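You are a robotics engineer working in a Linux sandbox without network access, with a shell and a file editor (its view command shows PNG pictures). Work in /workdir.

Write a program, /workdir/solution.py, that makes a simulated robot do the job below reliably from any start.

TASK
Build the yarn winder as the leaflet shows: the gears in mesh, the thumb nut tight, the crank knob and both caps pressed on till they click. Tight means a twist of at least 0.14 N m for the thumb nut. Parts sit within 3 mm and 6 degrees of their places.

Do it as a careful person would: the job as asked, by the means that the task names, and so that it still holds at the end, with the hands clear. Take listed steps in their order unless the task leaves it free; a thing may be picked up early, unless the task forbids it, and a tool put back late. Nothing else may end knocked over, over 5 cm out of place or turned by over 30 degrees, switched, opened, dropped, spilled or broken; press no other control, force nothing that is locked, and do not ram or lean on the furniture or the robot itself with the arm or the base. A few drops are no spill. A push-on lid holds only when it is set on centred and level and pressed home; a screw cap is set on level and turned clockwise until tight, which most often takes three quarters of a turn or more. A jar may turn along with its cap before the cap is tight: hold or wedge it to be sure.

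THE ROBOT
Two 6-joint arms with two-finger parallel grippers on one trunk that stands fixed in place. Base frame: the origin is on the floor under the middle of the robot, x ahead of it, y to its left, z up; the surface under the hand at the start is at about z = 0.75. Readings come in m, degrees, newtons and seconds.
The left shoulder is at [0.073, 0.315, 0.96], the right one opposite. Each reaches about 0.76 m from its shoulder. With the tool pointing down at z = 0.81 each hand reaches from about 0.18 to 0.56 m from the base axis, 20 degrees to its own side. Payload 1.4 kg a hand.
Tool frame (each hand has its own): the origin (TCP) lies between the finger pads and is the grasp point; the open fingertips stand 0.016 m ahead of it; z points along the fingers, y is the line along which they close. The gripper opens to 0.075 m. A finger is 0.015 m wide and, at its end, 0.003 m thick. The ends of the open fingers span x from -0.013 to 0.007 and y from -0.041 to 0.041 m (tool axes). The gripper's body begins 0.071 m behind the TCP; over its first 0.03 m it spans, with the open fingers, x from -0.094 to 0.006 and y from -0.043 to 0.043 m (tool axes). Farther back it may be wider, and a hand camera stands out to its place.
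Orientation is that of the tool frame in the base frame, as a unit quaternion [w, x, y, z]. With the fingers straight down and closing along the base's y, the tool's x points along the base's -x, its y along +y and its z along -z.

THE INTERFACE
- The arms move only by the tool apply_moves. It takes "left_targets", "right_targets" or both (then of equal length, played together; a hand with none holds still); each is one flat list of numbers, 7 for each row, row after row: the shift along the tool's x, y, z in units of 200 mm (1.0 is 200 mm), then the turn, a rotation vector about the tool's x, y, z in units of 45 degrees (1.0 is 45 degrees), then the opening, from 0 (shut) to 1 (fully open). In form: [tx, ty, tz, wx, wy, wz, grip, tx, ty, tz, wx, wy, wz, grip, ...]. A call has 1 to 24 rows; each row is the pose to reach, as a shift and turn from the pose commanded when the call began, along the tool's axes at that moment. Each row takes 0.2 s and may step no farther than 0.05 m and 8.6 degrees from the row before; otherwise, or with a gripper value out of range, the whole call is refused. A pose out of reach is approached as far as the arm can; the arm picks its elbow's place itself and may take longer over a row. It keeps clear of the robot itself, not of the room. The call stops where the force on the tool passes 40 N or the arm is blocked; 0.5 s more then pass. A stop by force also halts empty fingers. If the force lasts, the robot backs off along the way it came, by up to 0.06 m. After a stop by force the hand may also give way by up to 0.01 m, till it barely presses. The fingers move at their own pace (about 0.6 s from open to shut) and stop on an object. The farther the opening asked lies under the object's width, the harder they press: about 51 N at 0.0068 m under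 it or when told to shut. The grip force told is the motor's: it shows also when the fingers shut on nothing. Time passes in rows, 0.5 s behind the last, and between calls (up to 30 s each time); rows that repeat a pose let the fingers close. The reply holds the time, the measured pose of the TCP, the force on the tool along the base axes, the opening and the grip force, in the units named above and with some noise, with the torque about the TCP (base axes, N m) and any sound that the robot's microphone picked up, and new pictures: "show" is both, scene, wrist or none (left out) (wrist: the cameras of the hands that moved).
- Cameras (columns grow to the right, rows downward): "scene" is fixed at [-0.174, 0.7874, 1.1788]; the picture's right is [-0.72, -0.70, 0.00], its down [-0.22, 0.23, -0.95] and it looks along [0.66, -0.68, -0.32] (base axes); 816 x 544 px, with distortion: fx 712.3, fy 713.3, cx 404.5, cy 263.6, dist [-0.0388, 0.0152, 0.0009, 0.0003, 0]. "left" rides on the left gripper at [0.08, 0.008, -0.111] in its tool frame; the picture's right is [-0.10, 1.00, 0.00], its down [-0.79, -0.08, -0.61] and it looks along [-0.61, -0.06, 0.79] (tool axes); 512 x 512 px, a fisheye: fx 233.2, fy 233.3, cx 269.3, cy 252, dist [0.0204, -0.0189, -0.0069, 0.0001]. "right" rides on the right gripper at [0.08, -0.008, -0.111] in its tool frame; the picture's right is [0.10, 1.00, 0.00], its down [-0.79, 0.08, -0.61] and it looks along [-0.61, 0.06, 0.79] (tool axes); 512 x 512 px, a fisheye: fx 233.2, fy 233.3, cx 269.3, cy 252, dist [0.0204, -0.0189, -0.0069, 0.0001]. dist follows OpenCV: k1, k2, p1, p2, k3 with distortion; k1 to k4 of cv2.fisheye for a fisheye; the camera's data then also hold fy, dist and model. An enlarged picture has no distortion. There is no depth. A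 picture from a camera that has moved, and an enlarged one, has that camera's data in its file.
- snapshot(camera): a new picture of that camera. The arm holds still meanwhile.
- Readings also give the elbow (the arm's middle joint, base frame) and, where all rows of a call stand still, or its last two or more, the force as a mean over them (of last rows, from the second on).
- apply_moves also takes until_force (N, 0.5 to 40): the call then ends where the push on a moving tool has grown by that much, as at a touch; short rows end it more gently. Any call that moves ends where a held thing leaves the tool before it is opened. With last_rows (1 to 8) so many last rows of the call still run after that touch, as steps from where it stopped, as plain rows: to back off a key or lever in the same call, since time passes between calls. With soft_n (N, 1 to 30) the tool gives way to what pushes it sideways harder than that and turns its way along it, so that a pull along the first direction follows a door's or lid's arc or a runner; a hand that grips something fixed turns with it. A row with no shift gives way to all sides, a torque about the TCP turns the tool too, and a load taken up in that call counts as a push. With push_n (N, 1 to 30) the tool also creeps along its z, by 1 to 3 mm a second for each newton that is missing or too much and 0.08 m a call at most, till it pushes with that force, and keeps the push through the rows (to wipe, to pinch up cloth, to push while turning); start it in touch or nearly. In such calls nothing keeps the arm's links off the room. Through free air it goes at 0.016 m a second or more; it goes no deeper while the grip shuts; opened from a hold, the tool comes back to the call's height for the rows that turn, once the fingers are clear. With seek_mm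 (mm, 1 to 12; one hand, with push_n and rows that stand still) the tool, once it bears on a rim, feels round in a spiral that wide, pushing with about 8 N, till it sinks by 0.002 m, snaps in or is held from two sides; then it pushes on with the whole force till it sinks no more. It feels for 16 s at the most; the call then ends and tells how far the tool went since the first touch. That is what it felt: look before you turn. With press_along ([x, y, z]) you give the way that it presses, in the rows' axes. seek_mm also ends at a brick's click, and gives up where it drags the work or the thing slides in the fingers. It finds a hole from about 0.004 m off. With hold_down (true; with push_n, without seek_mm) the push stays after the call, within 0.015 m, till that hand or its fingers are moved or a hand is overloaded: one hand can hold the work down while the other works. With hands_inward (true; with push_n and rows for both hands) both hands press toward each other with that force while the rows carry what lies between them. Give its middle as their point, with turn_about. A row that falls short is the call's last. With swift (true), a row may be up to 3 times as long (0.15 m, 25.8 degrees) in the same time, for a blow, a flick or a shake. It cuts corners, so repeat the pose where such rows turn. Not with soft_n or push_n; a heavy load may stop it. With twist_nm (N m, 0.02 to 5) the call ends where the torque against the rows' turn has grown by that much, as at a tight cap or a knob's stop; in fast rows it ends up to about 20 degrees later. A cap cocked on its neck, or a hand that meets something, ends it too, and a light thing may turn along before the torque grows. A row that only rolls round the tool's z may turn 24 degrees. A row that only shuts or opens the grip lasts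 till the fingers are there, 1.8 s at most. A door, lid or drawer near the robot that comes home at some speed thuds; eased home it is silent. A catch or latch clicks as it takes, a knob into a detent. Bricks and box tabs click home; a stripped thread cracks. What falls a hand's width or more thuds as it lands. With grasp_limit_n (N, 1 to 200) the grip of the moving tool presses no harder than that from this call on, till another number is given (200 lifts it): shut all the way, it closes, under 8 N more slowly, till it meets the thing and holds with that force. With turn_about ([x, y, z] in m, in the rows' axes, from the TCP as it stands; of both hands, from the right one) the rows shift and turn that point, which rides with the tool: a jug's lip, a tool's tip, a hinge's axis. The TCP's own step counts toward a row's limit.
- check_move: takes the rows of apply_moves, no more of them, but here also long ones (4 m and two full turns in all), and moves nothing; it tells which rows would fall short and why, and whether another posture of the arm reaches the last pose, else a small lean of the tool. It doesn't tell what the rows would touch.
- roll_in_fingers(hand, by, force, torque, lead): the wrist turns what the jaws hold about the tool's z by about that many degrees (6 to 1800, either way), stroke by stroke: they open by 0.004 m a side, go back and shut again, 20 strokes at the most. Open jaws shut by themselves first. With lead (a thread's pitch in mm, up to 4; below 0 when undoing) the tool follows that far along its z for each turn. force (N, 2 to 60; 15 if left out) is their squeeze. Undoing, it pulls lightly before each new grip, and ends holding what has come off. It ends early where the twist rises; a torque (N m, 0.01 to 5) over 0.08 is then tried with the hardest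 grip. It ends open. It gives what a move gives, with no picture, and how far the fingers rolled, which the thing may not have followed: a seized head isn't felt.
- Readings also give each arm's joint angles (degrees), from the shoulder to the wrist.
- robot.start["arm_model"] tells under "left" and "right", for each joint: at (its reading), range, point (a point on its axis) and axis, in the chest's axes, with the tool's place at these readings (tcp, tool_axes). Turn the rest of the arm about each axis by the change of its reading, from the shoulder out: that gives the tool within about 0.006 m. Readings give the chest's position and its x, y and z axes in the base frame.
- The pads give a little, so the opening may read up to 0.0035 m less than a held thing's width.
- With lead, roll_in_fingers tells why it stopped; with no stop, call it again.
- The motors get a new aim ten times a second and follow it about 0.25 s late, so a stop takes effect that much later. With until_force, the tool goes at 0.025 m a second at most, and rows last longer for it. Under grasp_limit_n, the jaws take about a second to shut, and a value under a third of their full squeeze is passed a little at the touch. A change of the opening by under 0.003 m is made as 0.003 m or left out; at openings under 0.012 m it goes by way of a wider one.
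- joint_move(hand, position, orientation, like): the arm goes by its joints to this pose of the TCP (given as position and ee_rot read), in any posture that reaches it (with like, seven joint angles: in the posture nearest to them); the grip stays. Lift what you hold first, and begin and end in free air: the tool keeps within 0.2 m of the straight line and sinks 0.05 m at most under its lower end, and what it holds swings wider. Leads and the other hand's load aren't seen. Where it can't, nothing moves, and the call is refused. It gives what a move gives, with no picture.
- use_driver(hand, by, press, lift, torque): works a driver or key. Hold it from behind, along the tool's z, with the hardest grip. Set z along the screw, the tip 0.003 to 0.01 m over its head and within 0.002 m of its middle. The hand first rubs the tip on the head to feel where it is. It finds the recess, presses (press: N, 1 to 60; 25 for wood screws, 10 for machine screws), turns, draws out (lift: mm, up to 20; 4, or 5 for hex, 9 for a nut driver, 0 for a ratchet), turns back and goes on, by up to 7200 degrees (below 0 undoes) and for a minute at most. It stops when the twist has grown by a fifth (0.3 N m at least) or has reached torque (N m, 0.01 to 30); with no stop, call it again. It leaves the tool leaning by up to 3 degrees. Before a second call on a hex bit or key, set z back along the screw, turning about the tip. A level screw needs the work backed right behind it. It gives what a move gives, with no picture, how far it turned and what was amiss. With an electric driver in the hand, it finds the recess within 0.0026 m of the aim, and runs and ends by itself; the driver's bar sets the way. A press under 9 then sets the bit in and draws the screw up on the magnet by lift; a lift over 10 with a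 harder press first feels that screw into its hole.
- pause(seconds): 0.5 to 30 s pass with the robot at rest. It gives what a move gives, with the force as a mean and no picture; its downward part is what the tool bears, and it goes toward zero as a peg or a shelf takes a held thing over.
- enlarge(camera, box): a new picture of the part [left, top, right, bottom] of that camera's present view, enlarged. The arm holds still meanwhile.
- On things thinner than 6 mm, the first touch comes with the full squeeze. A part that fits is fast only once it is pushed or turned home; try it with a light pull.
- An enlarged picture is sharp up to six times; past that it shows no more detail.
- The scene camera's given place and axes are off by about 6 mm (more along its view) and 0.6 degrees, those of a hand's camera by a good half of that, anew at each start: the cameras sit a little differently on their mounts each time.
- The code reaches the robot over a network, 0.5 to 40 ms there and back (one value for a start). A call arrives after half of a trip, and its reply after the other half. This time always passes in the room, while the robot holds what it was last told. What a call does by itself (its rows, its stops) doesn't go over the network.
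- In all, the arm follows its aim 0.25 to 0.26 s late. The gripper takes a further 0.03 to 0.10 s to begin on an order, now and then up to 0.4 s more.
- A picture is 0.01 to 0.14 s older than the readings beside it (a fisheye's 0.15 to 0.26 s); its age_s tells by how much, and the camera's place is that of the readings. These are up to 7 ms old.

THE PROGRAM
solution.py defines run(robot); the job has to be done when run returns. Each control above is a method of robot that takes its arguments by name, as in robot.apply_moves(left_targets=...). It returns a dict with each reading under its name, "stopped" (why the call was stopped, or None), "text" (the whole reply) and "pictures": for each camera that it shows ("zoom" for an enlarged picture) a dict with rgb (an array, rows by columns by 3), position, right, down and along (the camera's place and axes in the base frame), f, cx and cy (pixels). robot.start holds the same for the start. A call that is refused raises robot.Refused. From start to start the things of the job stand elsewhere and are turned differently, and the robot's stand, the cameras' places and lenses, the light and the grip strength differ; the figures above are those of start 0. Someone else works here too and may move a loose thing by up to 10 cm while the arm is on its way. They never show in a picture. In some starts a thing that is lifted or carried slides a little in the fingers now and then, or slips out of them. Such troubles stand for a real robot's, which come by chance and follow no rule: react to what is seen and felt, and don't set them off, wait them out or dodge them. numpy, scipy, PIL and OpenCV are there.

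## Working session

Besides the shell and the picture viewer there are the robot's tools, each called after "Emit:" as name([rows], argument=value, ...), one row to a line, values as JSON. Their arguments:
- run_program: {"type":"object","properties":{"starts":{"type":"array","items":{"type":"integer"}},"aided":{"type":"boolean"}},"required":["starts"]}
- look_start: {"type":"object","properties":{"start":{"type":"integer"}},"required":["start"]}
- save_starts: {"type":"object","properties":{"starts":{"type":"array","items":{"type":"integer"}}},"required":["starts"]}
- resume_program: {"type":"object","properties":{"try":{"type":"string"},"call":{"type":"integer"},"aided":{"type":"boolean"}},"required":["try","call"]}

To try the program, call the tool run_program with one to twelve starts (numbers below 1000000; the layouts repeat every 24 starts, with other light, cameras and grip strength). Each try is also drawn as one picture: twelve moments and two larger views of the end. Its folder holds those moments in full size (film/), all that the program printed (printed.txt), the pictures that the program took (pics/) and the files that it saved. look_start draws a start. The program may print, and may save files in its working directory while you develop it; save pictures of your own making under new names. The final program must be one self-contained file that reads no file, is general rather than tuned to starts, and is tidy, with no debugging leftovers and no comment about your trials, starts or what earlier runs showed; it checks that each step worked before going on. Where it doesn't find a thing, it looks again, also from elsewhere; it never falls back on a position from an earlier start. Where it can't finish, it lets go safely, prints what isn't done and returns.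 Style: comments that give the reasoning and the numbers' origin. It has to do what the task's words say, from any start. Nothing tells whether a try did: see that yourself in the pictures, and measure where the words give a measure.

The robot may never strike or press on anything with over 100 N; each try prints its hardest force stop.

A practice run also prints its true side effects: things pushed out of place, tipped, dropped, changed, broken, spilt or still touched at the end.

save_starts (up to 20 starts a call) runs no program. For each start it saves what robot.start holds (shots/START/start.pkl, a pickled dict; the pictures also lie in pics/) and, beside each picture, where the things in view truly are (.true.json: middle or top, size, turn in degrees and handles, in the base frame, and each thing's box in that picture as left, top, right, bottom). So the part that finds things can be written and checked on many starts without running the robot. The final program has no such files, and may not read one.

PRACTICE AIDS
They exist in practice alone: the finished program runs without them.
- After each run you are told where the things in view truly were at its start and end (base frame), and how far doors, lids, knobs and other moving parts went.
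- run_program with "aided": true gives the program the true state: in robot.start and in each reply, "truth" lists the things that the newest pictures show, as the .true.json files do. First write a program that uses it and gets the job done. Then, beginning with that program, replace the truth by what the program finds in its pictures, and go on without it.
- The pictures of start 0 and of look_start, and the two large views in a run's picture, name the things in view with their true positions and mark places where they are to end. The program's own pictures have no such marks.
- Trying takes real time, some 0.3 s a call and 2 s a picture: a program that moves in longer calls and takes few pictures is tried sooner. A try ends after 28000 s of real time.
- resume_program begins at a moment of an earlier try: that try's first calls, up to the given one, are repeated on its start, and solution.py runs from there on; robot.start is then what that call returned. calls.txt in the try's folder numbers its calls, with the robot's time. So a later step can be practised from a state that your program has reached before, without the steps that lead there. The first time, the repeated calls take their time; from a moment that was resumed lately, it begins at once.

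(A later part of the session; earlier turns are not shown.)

```bash
cd /workdir && cat src/j_job.py
```

```text
# ---------------------------------------------------------------- the job

ATTEMPTS = 6
THREAD = 1.25 * MM  # the pitch of M8


class Job(Bench):
    attempt, random = 0, np.random.default_rng(0)

    def seat_stop(self, part):
        T, tolls = self.base.pose @ self.seat(part), 0.
        if part is SMALL:  # only whole teeth keep it in mesh
            tolls = np.where(abs(wrap(part.spins, part.pitch)) < 1e-6, 0, np.inf)
        if part is LARGE:  # its pin should end where an arm can put the knob on, and away from the spindle
            pins = apply(T @ spin(part.spins), np.r_[PIN, 0] * MM)
            reach = np.min([norm((pins - arm.cal.chain.foot)[:, :2]) for arm in self.arms], 0)
            tolls = 15 * (reach - max(reach.min(), .48)).clip(0) + .3 * (1 + np.cos(part.spins))
        return Stop(part, T, self.arms, self.obstacles(part), tolls, (SEATS[part][2] + 18) * MM)

    def spare_stops(self, part):
        return spare_stops(part, self.arms, self.fixtures, self.obstacles(part))

    def sight_held(self, arm, spread):
        """Measure how the part sits in the fingers."""
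        part = arm.part
        view = arm.enlarge(apply(arm.held, part.bulk.hull))
        tool = view.pose @ inv(arm.cal.eye)

        def fit(T):
            return part.model.fit(T, [view], spread, frame=tool @ pose(p=PAD))

        T, share = fit(tool @ arm.hold)
        if share < .55:  # it may have slid down or turned between the pads
            drops = np.arange(4 * MM, min(part.height, 45 * MM), 4 * MM)
            turns = pose(about(EY, np.array([-45, -35, -25, -15, 15, 25, 35, 45]) * DEG), PAD) @ pose(p=-PAD)
            slid, better = max(map(fit, np.r_[backed_off(tool, -drops), tool @ turns] @ arm.hold), key=lambda found: found[1])
            say(' slid?', share, better)  #DBG
            if better > max(share + .2, .5):
                T, share = slid, better
        if part.flip is not None:
            flipped, better = fit(T @ part.flip)
            if better > .4: say(' flipped?', share, better)  #DBG
            if better > max(share + .15, .65):
                arm.hold = inv(tool) @ flipped
                raise Trouble('the %s is the other way up' % part.name)
        say(' held', mm(inv(tool @ pose(p=PAD)) @ T @ inv(arm.hold) @ pose(p=PAD)), share); shot(view, part.shape, T)  #DBG
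        if share < .25:
            raise Trouble('the %s has shifted in the fingers' % part.name)
        arm.hold = inv(tool) @ T

    def reach_for(self, part, T, costs):
        """Put open fingers round a part by the cheapest hold, after a last look from just above it.
        Returns the arm, the part's pose as seen, the hold and its width."""
        if self.attempt:  # vary the hold after one has failed
            costs = costs + self.random.normal(0, .4, costs.shape[:3] + (1,))
        side, grip, lean, heading = np.unravel_index(costs.argmin(), costs.shape)
        if costs.min() == np.inf:
            raise Trouble('neither arm can handle the %s as it lies' % part.name)
        arm, hold, width = self.arms[side], part.holds[grip, lean, heading], part.widths[grip]
        say('grasp', part.name, arm.name, grip, LEANS[lean] / DEG, costs.min())  #DBG
        arm.grip = (width + JAW_ROOM) / GRIP_MAX
        self.move(arm, backed_off(T @ hold, HOVER))
        view = arm.enlarge(apply(T, part.bulk.hull))
        seen, share = part.model.fit(T, [view], within(2.5, (1, 1, 3)), self.blinds(part))
        say(' lies', mm(inv(T) @ seen), share); shot(view, part.shape, seen)  #DBG
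        if share < .2:
            raise Trouble('the %s is not where it was' % part.name)
        if arm.arrive(seen @ hold, 1.2 * MM, HOVER) > 4 * MM:
            raise Trouble('the fingers do not get round the %s' % part.name)
        return arm, seen, hold, width

    def grasp(self, part, costs):
        arm, seen, hold, width = self.reach_for(part, self.places[part], costs)
        arm.clicked = False
        arm.set_grip(0)
        say(' gripped', (arm.tool - seen @ hold)[:3, 3] * 1e3, arm.opening * 1e3, width * 1e3)  #DBG
        if not -4.5 * MM < arm.opening - width < 2 * MM:  # the pads give by up to 3.5 mm
            raise Trouble('the fingers have missed the %s' % part.name)
        # Closing turns the part square to the pads and moves it to the middle between them.
        local, centre = inv(arm.tool) @ seen, apply(hold, PAD)
        turn = turn_onto(local[:3, :3] @ hold[:3, 1], EY) @ local[:3, :3]
        arm.part, arm.width, arm.hold = part, width, pose(turn, apply(local, centre) * [1, 0, 1] - turn @ centre)
        arm.origin = arm.tool
        del self.places[part]
        return arm

    def let_go(self, arm):
        """Open the fingers, and raise them until nothing is left between them."""
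        if arm.part:
            self.places[arm.part] = arm.held
        arm.part = None
        arm.set_grip(arm.opening + JAW_ROOM + 1.5 * MM)
        tools = backed_off(arm.tool, np.arange(HOVER, .16, .01))
        angles, slack = arm.cal.solve(tools)
        gaps = clearances(arm.balls(angles, 0), self.obstacles()).min(1)
        enough = (gaps > 8 * MM) | np.r_[slack[1:] < -3 * DEG, True]
        arm.glide(tools[enough.argmax()], step=.012, rest=2)

    def set_down(self, arm, tool):
        self.move(arm, shifted(tool, 15 * MM * EZ))
        arm.descend(arm.allowing(tool), 12 * MM, apply(tool @ arm.hold, arm.part.shape.middle), 1)
        say(' set down', mm(inv(tool @ arm.hold) @ arm.held))  #DBG
        self.let_go(arm)

    def fetch(self, part):
        """Take a part by a hold with which it can be put on. Where no such hold is to be had, set it down
        in between: turned, or where the other arm reaches it. Returns the arm and the seat to aim for."""
        for _ in range(5):
            if part not in self.places:
                raise Trouble('the %s is nowhere to be seen' % part.name)
            start, seat = Stop(part, self.places[part], self.arms, self.obstacles(part)), self.seat_stop(part)
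            costs, stops = route(part, start, seat, lambda: self.spare_stops(part))
            arm = self.grasp(part, costs)
            arm.glide(shifted(arm.tool, HOVER * EZ), step=.012, rest=2)
            self.sight_held(arm, within((2, .7, 2), (1.5, 4, 1.5)))
            cost, T, stop = min(((*stop.offer(arm), stop) for stop in stops), key=lambda offer: offer[0] + offer[2].to_go)
            if cost + stop.to_go == np.inf:
                raise Trouble('the %s sits badly in the fingers' % part.name)
            if stop is seat:
                return arm, inv(self.base.pose) @ T
            say(' via', T[:3, 3], T[:3, 2], cost)  #DBG
            self.set_down(arm, T @ inv(arm.hold))
            self.find(part)
        raise Trouble('the %s cannot be turned the right way' % part.name)

    def line_up(self, arm, seat, height):
        """Hover the part that high over its seat, and measure both from there. Seats are in the base's frame."""
        part, mate = arm.part, MATES.get(arm.part)
        for _ in range(3):
            goal = self.base.pose @ seat @ pose(p=height * EZ) @ inv(arm.hold)
            if norm((arm.tool - goal)[:2, 3]) > .02:
                self.move(arm, goal)
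            else:
                arm.descend(arm.allowing(goal), 9 * MM)
            self.sight_held(arm, within((2, .5, 2), (1, 4, 1)))
            views = self.sight_base(arm, seat[:3, 3] + (height - 10 * MM) * EZ)
            if mate:  # it may have turned since it was put on
                T, share = mate.model.fit(self.base.pose @ self.mounted[mate], views, within(.4, (.3, .3, mate.pitch / DEG / 6)), self.blinds(mate))
                say(' mate', mm(inv(self.base.pose @ self.mounted[mate]) @ T), share)  #DBG
                if share > .45:
                    self.mounted[mate] = spin(yaw_of(inv(self.base.pose) @ T), self.mounted[mate][:3, 3])
            # Of the turns in which it fits, take the one nearest to how it hangs.
            seat, repeat = self.seat(part), part.pitch if part is SMALL else part.period
            hangs = yaw_of(inv(self.base.pose @ seat) @ arm.held)
            seat = seat @ spin(hangs - wrap(hangs, repeat) if part in (MEDIUM, SMALL, PLATE, TALL, LOW) else hangs)
            off = untwist(inv(self.base.pose @ seat @ pose(p=height * EZ)) @ arm.held)
            if norm(off[:3]) < 5 * MM and norm(off[3:]) < 3 * DEG:
                break
        return seat

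    def peck(self, arm, seat):
        """Dab the part on its peg, each time at the likeliest spot that is left, until it sinks.
        Returns the seat as the arm has felt it.

        The first dab is 3 mm off on purpose: it tells how high the part stays when it misses. Dabs may
        nudge the work, so after ten of them it is measured anew, and the next ones are firmer."""
        entry = SEATS[arm.part][3] * MM
        cells, untried = grid((-.006, .0061), (-.006, .0061), .25 * MM, 0), 1
        for firmness in (1, 1.5, 2, 2):
            seat = self.line_up(arm, seat, entry + 8 * MM)
            over = self.base.pose @ seat @ pose(p=(entry - 1 * MM) * EZ)
            ray = unit((arm.tool @ arm.cal.eye - over)[:3, 3])
            along = unit(ray * FLAT)
            across = np.cross(along, EZ)
            force = firmness * max(2.5, 8 * MM / arm.give(over[:3, 3]))  # enough to sink plainly
            force = min(force, arm.firmest(over[:3, 3]))
            spot, trim, top, untried = 3 * MM * across, np.zeros(3), -3 * MM, untried ** .5
            for count in range(11):
                arm.descend(arm.allowing(shifted(over @ inv(arm.hold), spot + trim)), 9 * MM, over[:3, 3], force)
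                off = (arm.held - over)[:3, 3]
                say('   peck along/side/z', np.array([off @ along, off @ across, off[2]]) * 1e3, np.array([spot @ along, spot @ across]) * 1e3, force, said(arm))  #DBG
                if norm(off * FLAT) > 8 * MM:  # it has slid off beside the peg
                    break
                if off[2] < top - 1.4 * MM:
                    return shifted(self.base.pose @ seat, off * FLAT)
                top = max(top, off[2])
                trim -= .8 * (off - spot) * FLAT
                if count:
                    untried *= 1 - .9 * np.exp(-(norm((cells - off) * FLAT) / .8e-3) ** 4)
                # The camera judges distance less well than direction, and a wrong distance shows in the height.
                miss = cells - 1.5 * top * ray[2] * ray
                belief = (1 + ((miss @ along / (.6e-3 + 1.8e-3 * ray @ along)) ** 2 + (miss @ across / .6e-3) ** 2) / 4) ** -3
                spot = cells.reshape(-1, 3)[cv2.GaussianBlur(belief * untried, (0, 0), 2).argmax()]
            arm.glide(shifted(arm.tool, (12 * MM - off[2]) * EZ), step=.008)
        raise Trouble('the %s does not find its peg' % arm.part.name)

    def lower(self, arm, seat, height, force):
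        """Press the part toward that height over its seat. Returns how high it is then."""
        now = (arm.held - seat)[2, 3]
        while True:  # in stages, since the force grows with the way that the part fails to follow
            stage = max(height, now - (8 if now > (SEATS[arm.part][3] - 7) * MM else 20) * MM)
            arm.press(shifted(seat @ inv(arm.hold), np.outer([(now + stage) / 2, stage], EZ)), seat[:3, 3], force)
            now = (arm.held - seat)[2, 3]
            say('   lower', stage * 1e3, force, mm(inv(seat) @ arm.held), said(arm))  #DBG
            if stage == height:
                return now
            if now > stage + 5 * MM:
                raise Trouble('the %s sticks on its way down' % arm.part.name)

    def push_home(self, arm, seat):
        """Bring a part that is on its peg down as far as this hold allows, and let go of it."""
        part = arm.part
        if part in (MEDIUM, SMALL, PLATE):  # if it lands on its mate's teeth or corners, try it turned a little
            for turn in np.array([0, 1, -1, 2, -2, 3]) * part.pitch / 6:
                if self.lower(arm, seat @ spin(turn), 3 * MM, 3) < 6.5 * MM:
                    break
                self.lower(arm, seat @ spin(turn), 16 * MM, 0)
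            seat = seat @ spin(turn)
        height = self.lower(arm, seat, 7 * MM * (part is NUT), 3.5)
        # Push fits take up to 25 N, and the joints' friction swallows about 5 N more.
        for force in range(8, 37 if part in CLICKING else 25, 4):
            home = arm.clicked if part in CLICKING else height < 1.5 * MM or part is NUT
            if home or not arm.pulse(shifted(seat @ inv(arm.hold), max(height - 1 * MM, 0) * EZ), seat[:3, 3], force):
                break
            height = (arm.held - seat)[2, 3]
            say('   pulse', force, mm(inv(seat) @ arm.held), said(arm))  #DBG
        if arm.clicked:
            self.fastened.add(part)
        self.lower(arm, seat, max(height, 0), 0)
        self.let_go(arm)

    def press_again(self, part):
        """Take a part that sits too high on its peg from as nearly above as can be, and push it home."""
        costs = Stop(part, self.places[part], self.arms, self.obstacles(part)).costs + own_costs(part)
        arm = self.grasp(part, costs + 8 * (1 - np.cos(LEANS))[:, None])
        self.push_home(arm, spin(yaw_of(arm.held), (*arm.held[:2, 3], (self.base.pose @ self.seat(part))[2, 3])))

    def plan_stroke(self):
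        """The arm and the hold that can turn the nut furthest in one go, its first heading and its sweep."""
        headings, best = np.arange(0, 360, 10) * DEG, (-np.inf,)
        seat, obstacles = self.base.pose @ self.seat(NUT), self.obstacles(NUT)
        for arm, lean in itertools.product(self.arms, np.arange(-20, 71, 10) * DEG):
            hold = pose(tool_axes(0, lean), 9.5 * MM * EZ) @ pose(p=-PAD)
            costs = pose_costs(arm, seat @ spin(headings) @ hold, NUT.widths[0] + JAW_ROOM, obstacles, HOVER)
            for first, steps in itertools.product(range(36), (3, 6, 9, 12, 15)):
                worth = 2.5 * np.log(steps) - costs[first - np.arange(steps + 1)].max()
                if worth > best[0]:
                    best = worth, arm, spin(headings[first]) @ hold, steps * 10 * DEG
        if best[0] == -np.inf:
            raise Trouble('neither arm can turn the thumb nut')
        return best[1:]

    def stroke(self, arm, start, sweep, height):
        """Turn the gripped nut clockwise by at most sweep. Returns how far it went, and whether it is tight.

        The wrist's springs serve as a torque wrench: turning freely, the tool trails its aim by about
        0.5 degrees, and each further degree is 0.175 N m. Near the end each step leads by only 4 degrees,
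        which limits the twist to 0.6 N m. A lag of 2.5 degrees is over twice the twist that is asked for.
        The hand then leans on the base, so that the table holds it; if it turns along even so, the nut
        has taken more than the 0.14 N m that a lag of 1.3 degrees stands for, and can be turned no further."""
        seat = self.seat(NUT)[:3, 3]
        axis, angle, lag, stalls = apply(self.base.pose, seat), 0, 0, 0

        def tool(turn):
            return pose(p=axis) @ spin(-turn) @ pose(p=-axis) @ start

        while angle < sweep - 3 * DEG and stalls < 2:
            left = height - THREAD * angle / (2 * np.pi)
            near = lag > 1.3 * DEG or left < .6 * MM
            aim = min(angle + (4 if near else 15 if left < 2.5 * MM else 30) * DEG, sweep + 1 * DEG)
            arm.press(tool(np.linspace(angle, aim, 5)[1:]), axis, min(12 if left < .6 * MM else 5, arm.firmest(axis)))
            lag = yaw_of(arm.tool @ inv(tool(aim)))
            angle, stalled = aim - lag, lag > 2.5 * DEG
            if left < 1.5 * MM: say('     ', aim / DEG, lag / DEG, arm.firmest(axis), said(arm))  #DBG
            if lag > 1.3 * DEG and left < 1.2 * MM and not stalled:
                before = self.base.pose
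                arm.press(tool(angle), axis, 0)
                self.sight_base(arm, seat + 10 * MM * EZ)
                stalled = yaw_of(before @ inv(self.base.pose)) > 1 * DEG
            stalls = stalls + 1 if stalled else 0
        arm.press(tool(angle), axis, 0)
        return angle, stalls == 2

    def screw(self):
        """Turn the nut down in strokes until it is tight, and watch that it sinks meanwhile."""
        arm, hold, sweep = self.plan_stroke()
        say('screw', arm.name, angle_between(hold[:3, 2], -EZ) / DEG, sweep / DEG)  #DBG
        height = (inv(self.base.pose) @ self.places[NUT] - self.seat(NUT))[2, 3]
        turned, lowest = 0, height

        def tool(angle, lift=0.):
            return self.base.pose @ self.seat(NUT) @ spin(-angle, (height + lift) * EZ) @ hold

        arm.grip = (NUT.widths[0] + JAW_ROOM) / GRIP_MAX
        self.move(arm, tool(0, HOVER))
        for count in itertools.count():
            arm.descend(tool(0, 0 if count else 12 * MM), 5 * MM)
            if count % 3 == 0 or height < 1.2 * MM:  # the base creeps a little with each stroke
                views = self.sight_base(arm, self.seat(NUT)[:3, 3] + 10 * MM * EZ)
                seat = self.base.pose @ self.seat(NUT)
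                T, share = fit_spin(NUT, shifted(seat, height * EZ), views[:1], within((.4, .4, 1.2), (1, 1, 6)), self.blinds(NUT))
                say('  nut', count, turned / DEG, height * 1e3, mm(inv(seat) @ T), share); shot(views[0], NUT.shape, T)  #DBG
                self.places[NUT], height = T, (T - seat)[2, 3]
                if height < lowest - .7 * MM:
                    turned, lowest = 0, height
                if share < .3 or height < -2.2 * MM or turned > 3 * 360 * DEG:
                    raise Trouble('the thumb nut does not go down')
                arm.arrive(tool(0), 1.2 * MM, 5 * MM if count else 12 * MM)
            arm.set_grip(0)
            angle, tight = self.stroke(arm, tool(0), sweep, height)
            turned += angle
            height = max(height - THREAD * angle / (2 * np.pi), 0)
            if tight:
                self.fastened.add(NUT)
                return self.let_go(arm)
            arm.set_grip(NUT.widths[0] + JAW_ROOM)
            arm.follow(arm.motors(tool(np.linspace(angle, 0, 20), 4 * MM)))

    def make_room(self, part):
        """A slot close to the robot's own body leaves no room for the hand. In that case draw the
        base lengthwise by its cone, no further than needed."""
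        home, own = self.base.pose, own_costs(part)
        rim = np.vstack([beads((x, -50, 10), (x, 50, 10), 5) for x in (-140, 140)])
        around = [(fixture.bulk, fixture.pose) for fixture in self.fixtures[1:]] + self.furniture
        around += [(other.bulk, T) for other, T in self.places.items()]
        options = []
        for shift in np.array([0, 20, -20, 30, -30, 40, -40]) * MM:
            self.base.pose = home @ pose(p=shift * EX)
            if not shift or clearances(placed_balls(self.base.pose[None], rim), around)[0, 1:].min() > 3 * MM:
                options.append(((own + self.seat_stop(part).putting()).min() + 3 * bool(shift) + abs(shift) / .02, shift))
            self.base.pose = home
            if options[0][0] < 4:
                return
        shift = min(options)[1] * home[:3, 0]
        if not shift.any():
            return
        say('make room', options)  #DBG
        T, obstacles = home @ self.mounted[CONE], self.obstacles(CONE)
        costs = own_costs(CONE) + sum(Stop(CONE, shifted(T, way), self.arms, obstacles).costs for way in (0, shift))
        # A low hold cannot tip the base. From straight above, the cap would hide the cone.
        arm = self.reach_for(CONE, T, costs + 40 * CONE.holds[..., 2, 3] + 3 * (LEANS < 0)[:, None])[0]
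        arm.set_grip(0)
        start = aim = arm.tool
        for _ in range(2):  # the soft arm trails under the drag
            aim = shifted(aim, shift - (arm.tool - start)[:3, 3] * FLAT)
            arm.glide(aim, step=.004, rest=3)
            say(' dragged', (arm.tool - start)[:3, 3] * 1e3)  #DBG
        self.base.pose = shifted(home, (arm.tool - start)[:3, 3] * FLAT)
        arm.glide(arm.tool, step=.004, rest=2)
        self.let_go(arm)
        self.look_around(part)

    def put_on(self, part):
        if part in (KNOB, PLATE):  # the gears may have turned by whole teeth, and with them the pin and the hexagon
            mate = MATES[part]
            T = self.inspect(mate, self.mounted[mate])
            if T is not None:
                self.mounted[mate] = spin(yaw_of(T), self.mounted[mate][:3, 3])
        if part in (LOW, TALL):
            self.make_room(part)
        self.fastened.discard(part)
        arm, seat = self.fetch(part)
        tip, entry = SEATS[part][2:]
        if tip > entry:  # its wide opening passes over the spindle first
            seat = self.line_up(arm, seat, (tip + 8) * MM)
        self.push_home(arm, self.peck(arm, seat))

    def mount(self, part):
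        """Put one part in its place, and make sure that it is there."""
        if part not in self.places or not self.on_peg(part, self.places[part]):
            self.put_on(part)
        if part is NUT and part not in self.fastened:
            self.screw()
        for second in (False, True):
            T = self.inspect(part, level(inv(self.base.pose) @ self.places[part]))
            if T is None or T[2, 2] < 0:
                raise Trouble('the %s is not on its peg the right way' % part.name)
            if abs((T - self.seat(part))[2, 3]) < 2.3 * MM and (part in self.fastened or part not in CLICKING):
                del self.places[part]
                self.mounted[part] = spin(yaw_of(T), self.seat(part)[:3, 3])
                return
            self.places[part] = self.base.pose @ T
            if part is NUT:
                self.fastened.discard(part)
            elif not second:
                self.press_again(part)
        raise Trouble('the %s does not go home' % part.name)

    def on_peg(self, part, T):
        off = (T - self.base.pose @ self.seat(part))[:3, 3]
        return norm(off[:2]) < 4 * MM and off[2] < .85 * SEATS[part][3] * MM and T[2, 2] > .95

    def put_aside(self, arm, resort):
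        """Get rid of a part: on a free spot, else where it came from, else on whatever is below it."""
        part = arm.part
        off = (arm.held - self.base.pose @ self.seat(part))[:3, 3]
        threaded = SEATS[part][2] * MM - off[2] if norm(off[:2]) < .02 else 0
        if resort < 2:
            arm.glide(shifted(arm.tool, (max(threaded, 0) + 15 * MM) * EZ), step=.012)
            offers = [] if resort else [stop.offer(arm) for stop in self.spare_stops(part)]
            cost, T = min(offers, key=lambda offer: offer[0], default=(np.inf, None))
            return self.set_down(arm, T @ inv(arm.hold) if cost < np.inf else arm.origin)
        tools = shifted(arm.tool, -np.outer(np.arange(0, .4, .003), EZ))
        angles, slack = arm.cal.solve(tools)
        balls = np.concatenate([arm.balls(angles, arm.opening), placed_balls(tools @ arm.hold, part.balls)], 1)
        arm.glide(tools[((clearances(balls, self.obstacles()).min(1) < 0) | (slack < 0)).argmax()], step=.012)
        self.let_go(arm)

    def withdraw(self):
        """Get both hands empty and clear of the work, the busy one first."""
        for arm in sorted(self.arms, key=lambda arm: abs(arm.tool[1, 3]) - bool(arm.part)):
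            for resort in range(4):
                try:
                    if arm.part and not self.on_peg(arm.part, arm.held):
                        self.put_aside(arm, resort)
                    elif arm.part or arm.tool[2, 3] < TABLE + .17:
                        self.let_go(arm)
                    self.park(arm)
                    break
                except Exception as trouble:
                    print('While withdrawing the %s hand: %s.' % (arm.name, trouble))

    def build(self):
        """Mount the parts in the leaflet's order. After any mishap, look at the whole table anew."""
        for part in PARTS:
            for self.attempt in range(ATTEMPTS * (part not in self.mounted)):
                try:
                    if self.attempt or not self.fixtures:
                        self.withdraw()
                        self.look_around(part)
                    self.mount(part)
                    checkpoint(self, part.name)  #DBG
                    break
                except Exception as trouble:  # a failed check, a refused call, or a fit that had nothing to go on
                    print('While fitting the %s: %s.' % (part.name, trouble))
                    if STRICT: raise  #DBG
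                    if not isinstance(trouble, Trouble): import traceback; print(traceback.format_exc())  #DBG
            if part not in self.mounted:
                return
```

```bash
cd /workdir && cat src/i_bench.py src/f2_find.py src/k_run.py
```

```text
# ---------------------------------------------------------------- knowing what is on the table

SURVEY = [  # for the left hand: x, y, z, heading, lean, sideways lean
    (.42, .42, .98, 15, 10, 0), (.48, .30, .97, 0, 25, 0), (.36, .24, .97, -10, 0, 20), (.36, .16, .97, -70, 10, 0),
    (.45, .06, .97, -30, 15, 0), (.40, .10, .97, 20, 15, 0), (.44, .16, .96, -20, 35, -15), (.33, .10, .97, -35, 5, 0),
    (.29, .33, .97, 10, 0, 0)]
PARK = (.28, .47, 1., 30, 5, 0)
GAZE = np.array([.03, 0, .18])  # a point in the tool's frame that the camera sees well, clear of the fingers
SEARCH_ORDER = TALL, LOW, LARGE, MEDIUM, SMALL, CONE, PLATE, NUT, AXLE_CAP, CONE_CAP, KNOB  # plainest first


def station(arm, x, y, z, heading, lean, side):
    return pose(tool_axes(arm.side * heading * DEG, lean * DEG, arm.side * side * DEG), (x, arm.side * y, z))


def cube(middle, half):
    return middle + half * np.r_[np.eye(3), -np.eye(3)]


def level(T):
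    """The pose turned upright by the least turn."""
    return pose(turn_onto(T[:3, 2], EZ) @ T[:3, :3], T[:3, 3])


class Bench:
    """The arms, and what their cameras have shown of the table."""

    def __init__(self, robot):
        self.robot = robot
        self.arms = [Arm(robot, name) for name in ('left', 'right')]
        self.fixtures, self.furniture = [], [(PLATFORM, pose())]
        self.places = {}   # where each loose part lies
        self.mounted = {}  # the parts that are home, in the base's frame
        self.fastened = set()  # those that were heard to click, or felt to be tight
        self.tours = 0

    @property
    def base(self):
        return self.fixtures[0]

    def obstacles(self, without=None):
        placed = {**self.places, **{part: self.base.pose @ T for part, T in self.mounted.items()}}
        return ([(fixture.bulk, fixture.pose) for fixture in self.fixtures] + self.furniture
                + [(part.bulk, T) for part, T in placed.items() if part is not without])

    def blinds(self, without=None):
        """What may hide a part from a camera. The boards lie too low for that."""
        held = [(arm.part.bulk, arm.held) for arm in self.arms if arm.part not in (None, without)]
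        return held + [(shape, T) for shape, T in self.obstacles(without) if shape is not BOARD_BULK]

    def assembly(self):
        """A model of the base with all that is on it."""
        def others(part):
            return [(other.bulk, T) for other, T in self.mounted.items() if other is not part]
        return Model(BASE, 'wood', others(None), [(part.shape, T, part.colour, others(part)) for part, T in self.mounted.items()])

    def seat(self, part):
        """Where a part belongs, in the base's frame."""
        at, height = SEATS[part][:2]
        T, mate = pose(p=np.r_[at, height] * MM), self.mounted.get(MATES.get(part))
        if part is KNOB:
            return mate @ T
        if part is PLATE:
            return T @ spin(yaw_of(mate))
        if mate is not None:  # gears in mesh: a tooth of one faces a gap of the other
            toward = np.arctan2(*(T - mate)[1::-1, 3])
            return T @ spin(toward + np.pi + ((toward - yaw_of(mate)) / MATES[part].pitch - .5) * part.pitch)
        return T

    def park(self, arm):
        if norm((arm.tool - station(arm, *PARK))[:3, 3]) > .03:
            arm.travel(station(arm, *PARK), self.obstacles())
        if arm.astray:
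            arm.rejoin()

    def move(self, arm, goal):
        """Bring a hand to a pose in free air, with the other one parked."""
        self.park(self.arms[arm.side > 0])
        arm.travel(backed_off(goal, 10 * MM), self.obstacles())
        arm.descend(goal, 10 * MM)

    def tour(self):
        """For each arm, wide pictures of the table from all its stations, which differ from tour to tour."""
        if any(arm.part for arm in self.arms):
            raise Trouble('a hand is not free')
        views, change = [], np.multiply((-.01, .03, .01, 12, -4, 0), (0, 1, -1)[self.tours % 3])
        self.tours += 1
        for arm in self.arms:
            self.park(arm)
        for arm in self.arms:
            arm.grip, own = 0, []
            for where in SURVEY:
                arm.descend(station(arm, *where + change), 10 * MM, step=.035)
                own.append(arm.snapshot())
            arm.grip = .4
            arm.follow([station(arm, *PARK)], .035, rest=3)
            if not self.fixtures:
                arm.white = np.median([unit(table_colour(view)) for view in own], 0)
            for view in own:
                view.white = arm.white
            views.append(own)
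        return views

    def visit(self, spot, count):
        """Bring a hand to that many poses from which its camera sees the spot, each from another side."""
        turns = tool_axes(np.arange(-105, 106, 15)[:, None] * DEG, np.arange(-20, 46, 13) * DEG).reshape(-1, 3, 3)
        tools, obstacles, options = pose(turns, spot - turns @ GAZE), self.obstacles(), []
        for arm in self.arms:
            eyes = (tools @ arm.cal.eye)[:, :3, 3]
            hidden = sum(shape.crossed(apply(inv(T), eyes), apply(inv(T), spot))[0] for shape, T in obstacles)
            costs = pose_costs(arm, tools, 0, obstacles, 20 * MM) + 3 * hidden
            options.append((np.sort(costs)[:30].clip(0, 20).mean() + 2 * norm(arm.tool[:3, 3] - spot), arm, eyes - spot, costs))
        _, arm, rays, costs = min(options, key=lambda option: option[0])
        arm.grip = 0
        for _ in range(count if costs.min() < np.inf else 0):
            best = costs.argmin()
            self.move(arm, tools[best])
            yield arm
            costs += 5 * ramp(angle_between(rays, rays[best]), 45 * DEG, 0)

    def close_ups(self, spot, part):
        middle = np.r_[spot[:2], TABLE + 6 * MM + part.height / 2]
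        field = np.r_[cube(middle, part.shape.radius + 8 * MM), cube(spot, part.shape.radius + 8 * MM)[[0, 1, 3, 4]]]
        return [arm.enlarge(field) for arm in self.visit(middle, 3)]

    def look_around(self, current):
        """Find the fixtures and every part that is not home yet; the current one may be on its peg.
        The first look also calibrates the arms."""
        left, right = self.tour()
        views, again = left + right, bool(self.fixtures)
        if again:
            self.find_fixtures_again(views)
        else:
            fixtures, share = calibrate(self.arms, (left, right))
            say('calibrated', share)  #DBG
            if share < .87 - .05 * self.tours:  # about 0.9 unless something was moved meanwhile
                for arm in self.arms:
                    arm.cal.x = 0 * arm.cal.x
                raise Trouble('the pictures of the table do not agree')
            for arm in self.arms:
                arm.measure_eye()
            self.fixtures = fixtures
        holder = find_holder(views, self.fixtures[2])
        self.furniture = [(PLATFORM, pose()), (LEAFLET, find_leaflet(views)), (HOLDER_BULK, holder)]
        self.places = {part: holder @ T for part, T in HOLDER_SLOTS.items() if part not in self.mounted}
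        plan = Plan(views, self.fixtures, self.blinds())
        seated = self.inspect(current, self.seat(current)) if again else None
        if seated is not None:
            self.places[current] = self.base.pose @ seated
        for part in SEARCH_ORDER:
            if part not in self.mounted and (part is not current or seated is None):
                self.find(part, plan.spots(part, [thing for thing in self.blinds(part) if thing[0] is not BASE_BULK]))

    def find_fixtures_again(self, views):
        for fixture, side in zip(self.fixtures, (0, 1, -1)):
            model = Model(BOARD, 'wood') if side else self.assembly()
            old = spin(yaw_of(fixture.pose), (*fixture.pose[:2, 3], TABLE))
            new = find_slab(views, 'board' if side else 'beech', fixture.bulk, side)[0]
            new = new @ spin(np.pi * (new[:3, 0] @ old[:3, 0] < 0))
            fits = [model.fit(T, views, within((5, 5, .01), (.001, .001, 2))) for T in (old, new)]
            say(' fixture', [(mm(inv(old) @ T)[[0, 1, 5]], round(q, 2)) for T, q in fits])  #DBG
            fixture.pose = max(fits, key=lambda found: found[1])[0]

    def find(self, part, spots=()):
        """Look closely where a part is expected, then at the spots, until one place shows it well."""
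        T, share, others = self.places.get(part), 0, self.blinds(part)
        for spot in ([] if T is None else [None]) + list(spots):
            if share > .6:
                break
            expected, spot = spot is None, apply(T, part.shape.middle) if spot is None else spot
            views = self.close_ups(spot, part)
            if views and expected:
                T = part.model.fit(T, views, within(1.5, 1.5), others)[0]
                share = fit_each(part.model, T, views, others)[1]
            if views and share <= .6:
                T, share = max((T, share), recognise(part, spot, views, self.fixtures, others), key=lambda found: found[1])
        say('found', part.name, share, judge(self, part, T))  #DBG
        self.places.pop(part, None)
        if share > .35:
            self.places[part] = settled(part, T, self.fixtures)

    def sight_base(self, arm, spot):
        """Measure the base around a spot given in its frame, and return the two pictures. The arm's error
        differs from pose to pose by some millimetres, so only what is seen from one pose fits together."""
        spot, below = apply(self.base.pose, [spot, (*spot[:2], DECK * MM)])
        views = [arm.enlarge(cube(spot, .035)), arm.enlarge(cube(below, .1))]
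        prior = shifted(level(self.base.pose), (TABLE - self.base.pose[2, 3]) * EZ)
        others = [(part.bulk, T) for part, T in self.places.items()] + [(arm.part.bulk, arm.held) for arm in self.arms if arm.part]
        for _ in range(2):
            T, share = self.assembly().fit(prior, views, within((3, 3, 1.5), (.15, .15, 1)), others, pose(p=below))
            if share > .7 or not self.follow_gears(T, views, others):
                break
        say(' base', (apply(T @ inv(self.base.pose), spot) - spot) * 1e3, rotvec(T[:3, :3] @ prior[:3, :3].T) / DEG, share); shot(views[0], BASE, T)  #DBG
        if share < .35:
            raise Trouble('the base is not where it was')
        self.base.pose = T
        return views

    def follow_gears(self, base, views, others, gears=(LARGE, MEDIUM, SMALL)):
        """The gears turn a little when something is put on. Measure that; True if any has turned."""
        turned = False
        for gear in (gear for gear in gears if gear in self.mounted):
            old = self.mounted[gear]
            blinds = others + [(part.bulk, base @ T) for part, T in self.mounted.items() if part is not gear]
            fits = [gear.model.fit(base @ old @ spin(step * gear.pitch / 3), views, within(.7, (.3, .3, gear.pitch / DEG / 6)), blinds)
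                    for step in (-1, 0, 1)]
            T, share = max(fits, key=lambda found: found[1])
            say(' gear', gear.name, mm(inv(base @ old) @ T), share)  #DBG
            if share > .45:
                turn = wrap(yaw_of(inv(base @ old) @ T), gear.pitch)
                self.mounted[gear], turned = old @ spin(turn), turned or abs(turn) > gear.pitch / 12
        if KNOB in self.mounted:
            self.mounted[KNOB] = self.seat(KNOB)
        return turned

    def inspect(self, part, T):
        """Measure a part that should be on its peg near T. Returns its pose in the base's frame, or None."""
        views, frames = [], []
        for arm in self.visit(apply(self.base.pose @ T, part.shape.middle), 2):
            views.append(self.sight_base(arm, apply(T, part.shape.middle))[part is KNOB or bool(part.shape.radius > .035)])
            frames.append(self.base.pose)
        for view, frame in zip(views, frames):
            view.pose = self.base.pose @ inv(frame) @ view.pose
        if part is KNOB:
            self.follow_knob(views)
        others, fits = self.blinds(part), []
        for lift, turn in itertools.product((0, 5 * MM, 10 * MM), [pose()] + [part.flip] * (part is NUT)):
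            start = self.base.pose @ pose(T[:3, :3], self.seat(part)[:3, 3] + lift * EZ) @ turn
            seen, share = fit_spin(part, start, views, within((.6, .6, 2), (1, 1, max(1, part.pitch / DEG / 5))), others)
            fits.append((seen, share - .06 * (turn[2, 2] < 0)))  # upside down is the less likely way
        seen, share = max(fits, key=lambda found: found[1])
        if share < .5 and part in (NUT, *CLICKING):  # it may sit cocked on the peg's tip
            start = shifted(self.base.pose @ self.seat(part), 5 * MM * EZ)
            cocked, better = max((fit_spin(part, S, views, within(2, 7), others) for S in tipped(part, start, 22 * DEG)),
                                 key=lambda found: found[1])
            say(' cocked?', share, better)  #DBG
            if better > max(share + .15, .5):
                seen, share = cocked, better
        say(' inspected', part.name, mm(inv(self.base.pose @ self.seat(part)) @ seen), [round(f[1], 2) for f in fits]); shot(views[0], part.shape, seen)  #DBG
        return inv(self.base.pose) @ seen if share > .35 else None

    def follow_knob(self, views):
        """Putting the knob on may turn the large gear by whole teeth, which only the knob's place shows."""
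        gears, others = self.mounted[LARGE] @ spin(np.arange(36) * LARGE.pitch), self.blinds(KNOB)
        starts = self.base.pose @ gears @ inv(self.mounted[LARGE]) @ self.seat(KNOB)
        tries = sorted((KNOB.model.narrow_down(T, views, within((.6, 2, 2), 1), others) for T in starts), key=lambda found: -found[1])
        T, share = max((KNOB.model.fit(T, views, within(1, 1), others) for T, _ in tries[:4]), key=lambda found: found[1])
        if share > .35:
            x, y = (inv(self.base.pose) @ T - self.mounted[LARGE])[:2, 3]
            say(' knob turned', wrap(np.arctan2(y, x) - yaw_of(self.mounted[LARGE])) / DEG, share)  #DBG
            self.mounted[LARGE] = spin(np.arctan2(y, x), self.mounted[LARGE][:3, 3])
# ---------------------------------------------------------------- finding the leaflet and the parts

def find_leaflet(views):
    """The leaflet stands where its print looks the same from all sides."""
    step = 6 * MM
    sheet = grid((-.12, .06), (-.55, .55), step, 0)[..., [2, 1, 0]]

    def sameness(T):
        grey, weight = overlay(views, apply(T @ SHEET_AT, sheet), lambda view: view.colour[..., 0])
        detail = np.array([np.tanh(8 * (1 - g / (cv2.blur(g, (7, 7)) + 1))) for g in grey]) * (weight > 0)
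        pairs = (detail.sum(0) ** 2 - (detail ** 2).sum(0)) / ((weight > 0).sum(0) + 2) ** 2
        along = np.convolve(pairs.sum(0), np.hanning(100) ** .3, 'same')
        return along.max(), T @ pose(p=sheet[0, along.argmax()] * EY)

    T = max((sameness(pose(p=(x, 0, TABLE))) for x in np.arange(.52, .86, .008)), key=lambda found: found[0])[1]
    T = Model(SHEET, 'white').fit(T @ SHEET_AT, views, within((4, 20, .5), (.1, .3, 2)), frame=T)[0] @ inv(SHEET_AT)
    return spin(yaw_of(T), (*T[:2, 3], TABLE))


def ground(points, fixtures):
    """Height of the bare surface under each point."""
    z = np.full(points.shape[:-1], FLOOR)
    for fixture in fixtures:
        over = (abs(apply(inv(fixture.pose), points)[..., :2]) < fixture.bulk.high[:2]).all(-1)
        z[over] = np.maximum(z[over], TABLE + fixture.bulk.corners[0][:, 2].max())
    return z


class Plan:
    """The table from straight above, put together from many views."""
    STEP = 2.5 * MM

    def __init__(self, views, fixtures, blinds):
        def balanced(view):
            rgb = view.rgb * np.float32(view.white.mean() / view.white)
            grey = rgb.mean(2)
            return rgb * np.float32(200 / np.percentile(grey[grey > 15], 75))

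        self.points = grid((.15, .8), (-.7, .7), self.STEP, 0)
        self.points[..., 2] = ground(self.points, fixtures) + 7 * MM  # inside even the flattest part
        rgb, weight = overlay(views, self.points, balanced, blinds)
        weight = weight[..., None] ** 2
        self.rgb = (((rgb * weight).sum(0) + .4) / (weight.sum(0) + .002)).astype(np.float32)
        self.known, self.white, self.fields = weight.sum(0)[..., 0] > .01, np.ones(3), {}

    def around(self, image, radius):
        """For each cell, the image at 16 points on a circle round it."""
        return np.array([np.roll(image, np.round(step).astype(int), (0, 1)) for step in circle(radius / self.STEP, 0, 16)[:, :2]])

    def spots(self, part, taken, count=3):
        """The likeliest places for a part: blobs of its colour and size, or circles of its radius."""
        like = likeness(self, part.colour) * self.known
        if part.colour == 'beech':  # the base is of the same wood
            like *= self.points[..., 2] < TABLE + DECK * MM
        core = cv2.GaussianBlur(like, (0, 0), .35 * min(part.shape.radius, 2 * part.shape.high[0]) / self.STEP)
        outside = np.sort(self.around(like, part.shape.radius + 6 * MM), 0)[-4]
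        score = core - outside
        if part.colour == 'white':  # on the pale table only the rim shows
            inner, outer = (self.around(self.rgb, part.shape.high[1] + side * self.STEP) for side in (-1, 1))
            score += 2 * core * np.sort(ramp(norm(inner - outer), 4, 30), 0)[:10].mean(0)
        for shape, T in taken:
            X = apply(inv(T), self.points)
            score[(abs(X - shape.middle) < (shape.high - shape.low) / 2 + [0, 0, 10 * MM]).all(-1)] = -1
        for _ in range(count):
            spot = self.points[np.unravel_index(score.argmax(), score.shape)]
            if score.max() > .1:
                yield spot
            score[norm(self.points - spot) < part.shape.radius + 5 * MM] = -1


def resting(part, turn, spot):
    """The pose of a part that is turned so, with its middle over the spot and its lowest point on it."""
    offsets = (part.shape.hull - part.shape.middle) @ turn.T
    return pose(turn, spot - offsets[:, 2].min() * EZ) @ pose(p=-part.shape.middle)


def settled(part, T, fixtures):
    """A measured pose, set down on the surface if it is only a little above or below it."""
    lowest = min(apply(T, part.shape.hull), key=lambda point: point[2])
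    lift = ground(lowest[None], fixtures)[0] - lowest[2]
    return shifted(T, lift * EZ) if abs(lift) < 3 * MM else T


def laid_flat(part, T):
    """The pose turned about the part's middle into the nearest way of resting on a level surface."""
    tilts = np.array([angle_between(turn[:, 2], EZ) for turn, _ in part.attitudes]) - angle_between(T[:3, 2], EZ)
    turn = about(unit(np.cross(EZ, T[:3, 2])), min(tilts, key=abs))
    return pose(turn @ T[:3, :3], apply(T, part.shape.middle)) @ pose(p=-part.shape.middle)


def tipped(part, T, angle):
    """The pose tipped about the part's middle toward each of six sides."""
    middle = apply(T, part.shape.middle)
    return pose(rot(circle(angle, 0, 6)), middle) @ shifted(T, -middle)


def fit_spin(part, T, views, spread, others=(), frame=None):
    """Fit a part whose turn about its own axis is not known: its teeth or flats, then its pin."""
    repeat = part.pitch if part is LARGE else part.period
    starts = np.arange(-repeat / 2, repeat / 2 - 1e-6, part.pitch / 2) if part.pitch else [0]
    fits = [part.model.fit(T @ spin(angle), views, spread, others, frame) for angle in starts]
    T, share = max(fits, key=lambda found: found[1])
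    if part is LARGE:
        T = max(T @ spin(np.arange(36) * part.pitch), key=lambda S: pin_seen(S, views, others))
    return T, share


def pin_seen(T, views, others):
    """Evidence for the large gear's pin: its edges, and steel where the red disc would show."""
    total = 0
    for view in views:
        edges = Edges(view, PIN_SHAPE, T, [*others, (HUB, T)])
        if len(edges.u) > 4:
            total += edges.rate(T[None], 'red', .4 * MM, 60)[0][0] / 30
        if len(edges.u) > 20:  # only its ends tell it from a pin one tooth further along the line of sight
            total += 3 * Model(PIN_SHAPE, 'red').agreement(T, [view], [*others, (HUB, T)])
        local, points = inv(view.pose) @ T, np.array([(*PIN, z) for z in range(11, 24)]) * MM
        eye = inv(local)[:3, 3]
        on_disc = norm((eye + (points - eye) * (eye[2] - 10 * MM) / (eye[2] - points[:, 2:]))[:, :2]) < 41 * MM
        X = apply(local, points)
        clear = on_disc & view.inside(view.pixel(X)) & ~view.hidden(X, [*others, (HUB, T)])
        total += (clear * (.8 - view.sample(likeness(view, 'red'), view.pixel(X)))).sum() / 5
    return total


def fit_each(model, T, views, others):
    """The arm's error shifts each picture a little. Returns the pose in each, and the mean agreement."""
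    poses, shares = zip(*(model.fit(T, [view], within(1.2, .3), others) for view in views))
    return poses, np.mean(shares)


def mouth_seen(part, poses, views):
    """A cap looks much the same either way up, but for the mouth of its bore, which is less than
    half as bright as the face. Below zero if the views speak against the poses, one for each."""
    evidence = 0
    for T, view in zip(poses, views if part in (AXLE_CAP, CONE_CAP) else ()):
        local = inv(view.pose) @ T
        facing = unit(inv(local)[:3, 3] - part.shape.middle)[2]
        rings = (apply(local, circle(r * MM, part.height * (facing > 0), 16)) for r in (2, 6.5))
        inner, outer = (np.median(view.sample(view.colour[..., 0], view.pixel(ring))) for ring in rings)
        evidence -= np.clip(4 * facing, -1, 1) * (abs(facing) > .15) * np.clip(.78 - inner / outer, -.15, .15)
    return min(evidence, 0)


def recognise(part, spot, views, fixtures, others):
    """Try every way for a part to rest near a spot. Returns the best pose and its agreement."""
    size, ways = part.shape.radius, []
    for turn, rare in part.attitudes:
        outline = (part.shape.hull - part.shape.middle) @ turn.T
        levels = ground(spot + 1.15 * outline, fixtures)
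        ways += [(turn, level, rare, 1) for level in np.unique(levels)]
        for step, span in itertools.product(np.unique(levels)[1:], (1.25, 1.9)):  # it may lean on an edge
            downhill = -unit(outline[levels == step].mean(0) * FLAT)
            slope = (step - levels.min()) / (span * (outline @ downhill).max() + 1e-9)
            if 0 < slope < .75:
                ways.append((about(np.cross(EZ, downhill), slope) @ turn, levels.min(), rare + .02, 4))
    tries = []
    for turn, level, rare, doubt in ways:
        T = resting(part, turn, np.r_[spot[:2], level])
        spread = within((2 + 100 * size,) * 2 + (1,), (doubt * .03 / size,) * 2 + (10,))
        found, rating = part.model.narrow_down(T, views, spread, others, pose(p=apply(T, part.shape.middle)))
        tries.append((rating - rare + mouth_seen(part, [found] * len(views), views) / 2, rare, found))

    def closer(T, rare, freedom=1.):
        T = part.model.narrow_down(T, views, within(1.5, freedom * .1 / size), others)[0]
        T = fit_spin(part, T, views, within(1, freedom * .04 / size), others)[0]
        poses, share = fit_each(part.model, T, views, others)
        return share - rare + mouth_seen(part, poses, views), rare, T, share

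    def best(entries, count, by=0):
        return [(rare, T) for _, rare, T, *_ in sorted(entries, key=lambda entry: -entry[by])[:count]]

    results = [closer(T, rare) for rare, T in best(tries, 4)]
    # A small part's tilt shows poorly, and a free fit uses it to make up for the arm's error between the views.
    results += [closer(laid_flat(part, T), rare - .02, .1) for rare, T in best(results, 4)]
    if max(entry[3] for entry in results) < .6:  # it may lean on something that was not foreseen
        results += [closer(S, rare + .04) for rare, T in best(results, 1, by=3) for S in tipped(part, T, min(25 * DEG, .008 / size))]
    if part.flip is not None:  # a good outline may belong to the part the other way up
        results += [closer(T @ part.flip, rare + .06 * round(T[2, 2]), freedom) for rare, T in best(results, 2, by=3)
                    for freedom in (.1, 1)]
    return max(results, key=lambda entry: entry[0])[2:]


def find_holder(views, board):
    """The guides' holder is fixed to a corner of the cone board, which looks the same turned round."""
    return max((board.pose @ spin(turn) @ HOLDER_AT for turn in (0, np.pi)),
               key=lambda T: Model(HOLDER, 'beech').agreement(T, views))
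def run(robot):
    job = Job(robot)
    job.build()
    job.withdraw()
    missing = [part.name for part in PARTS if part not in job.mounted]
    print('Not fitted: %s.' % ', '.join(missing) if missing else 'The yarn winder is built.')
```

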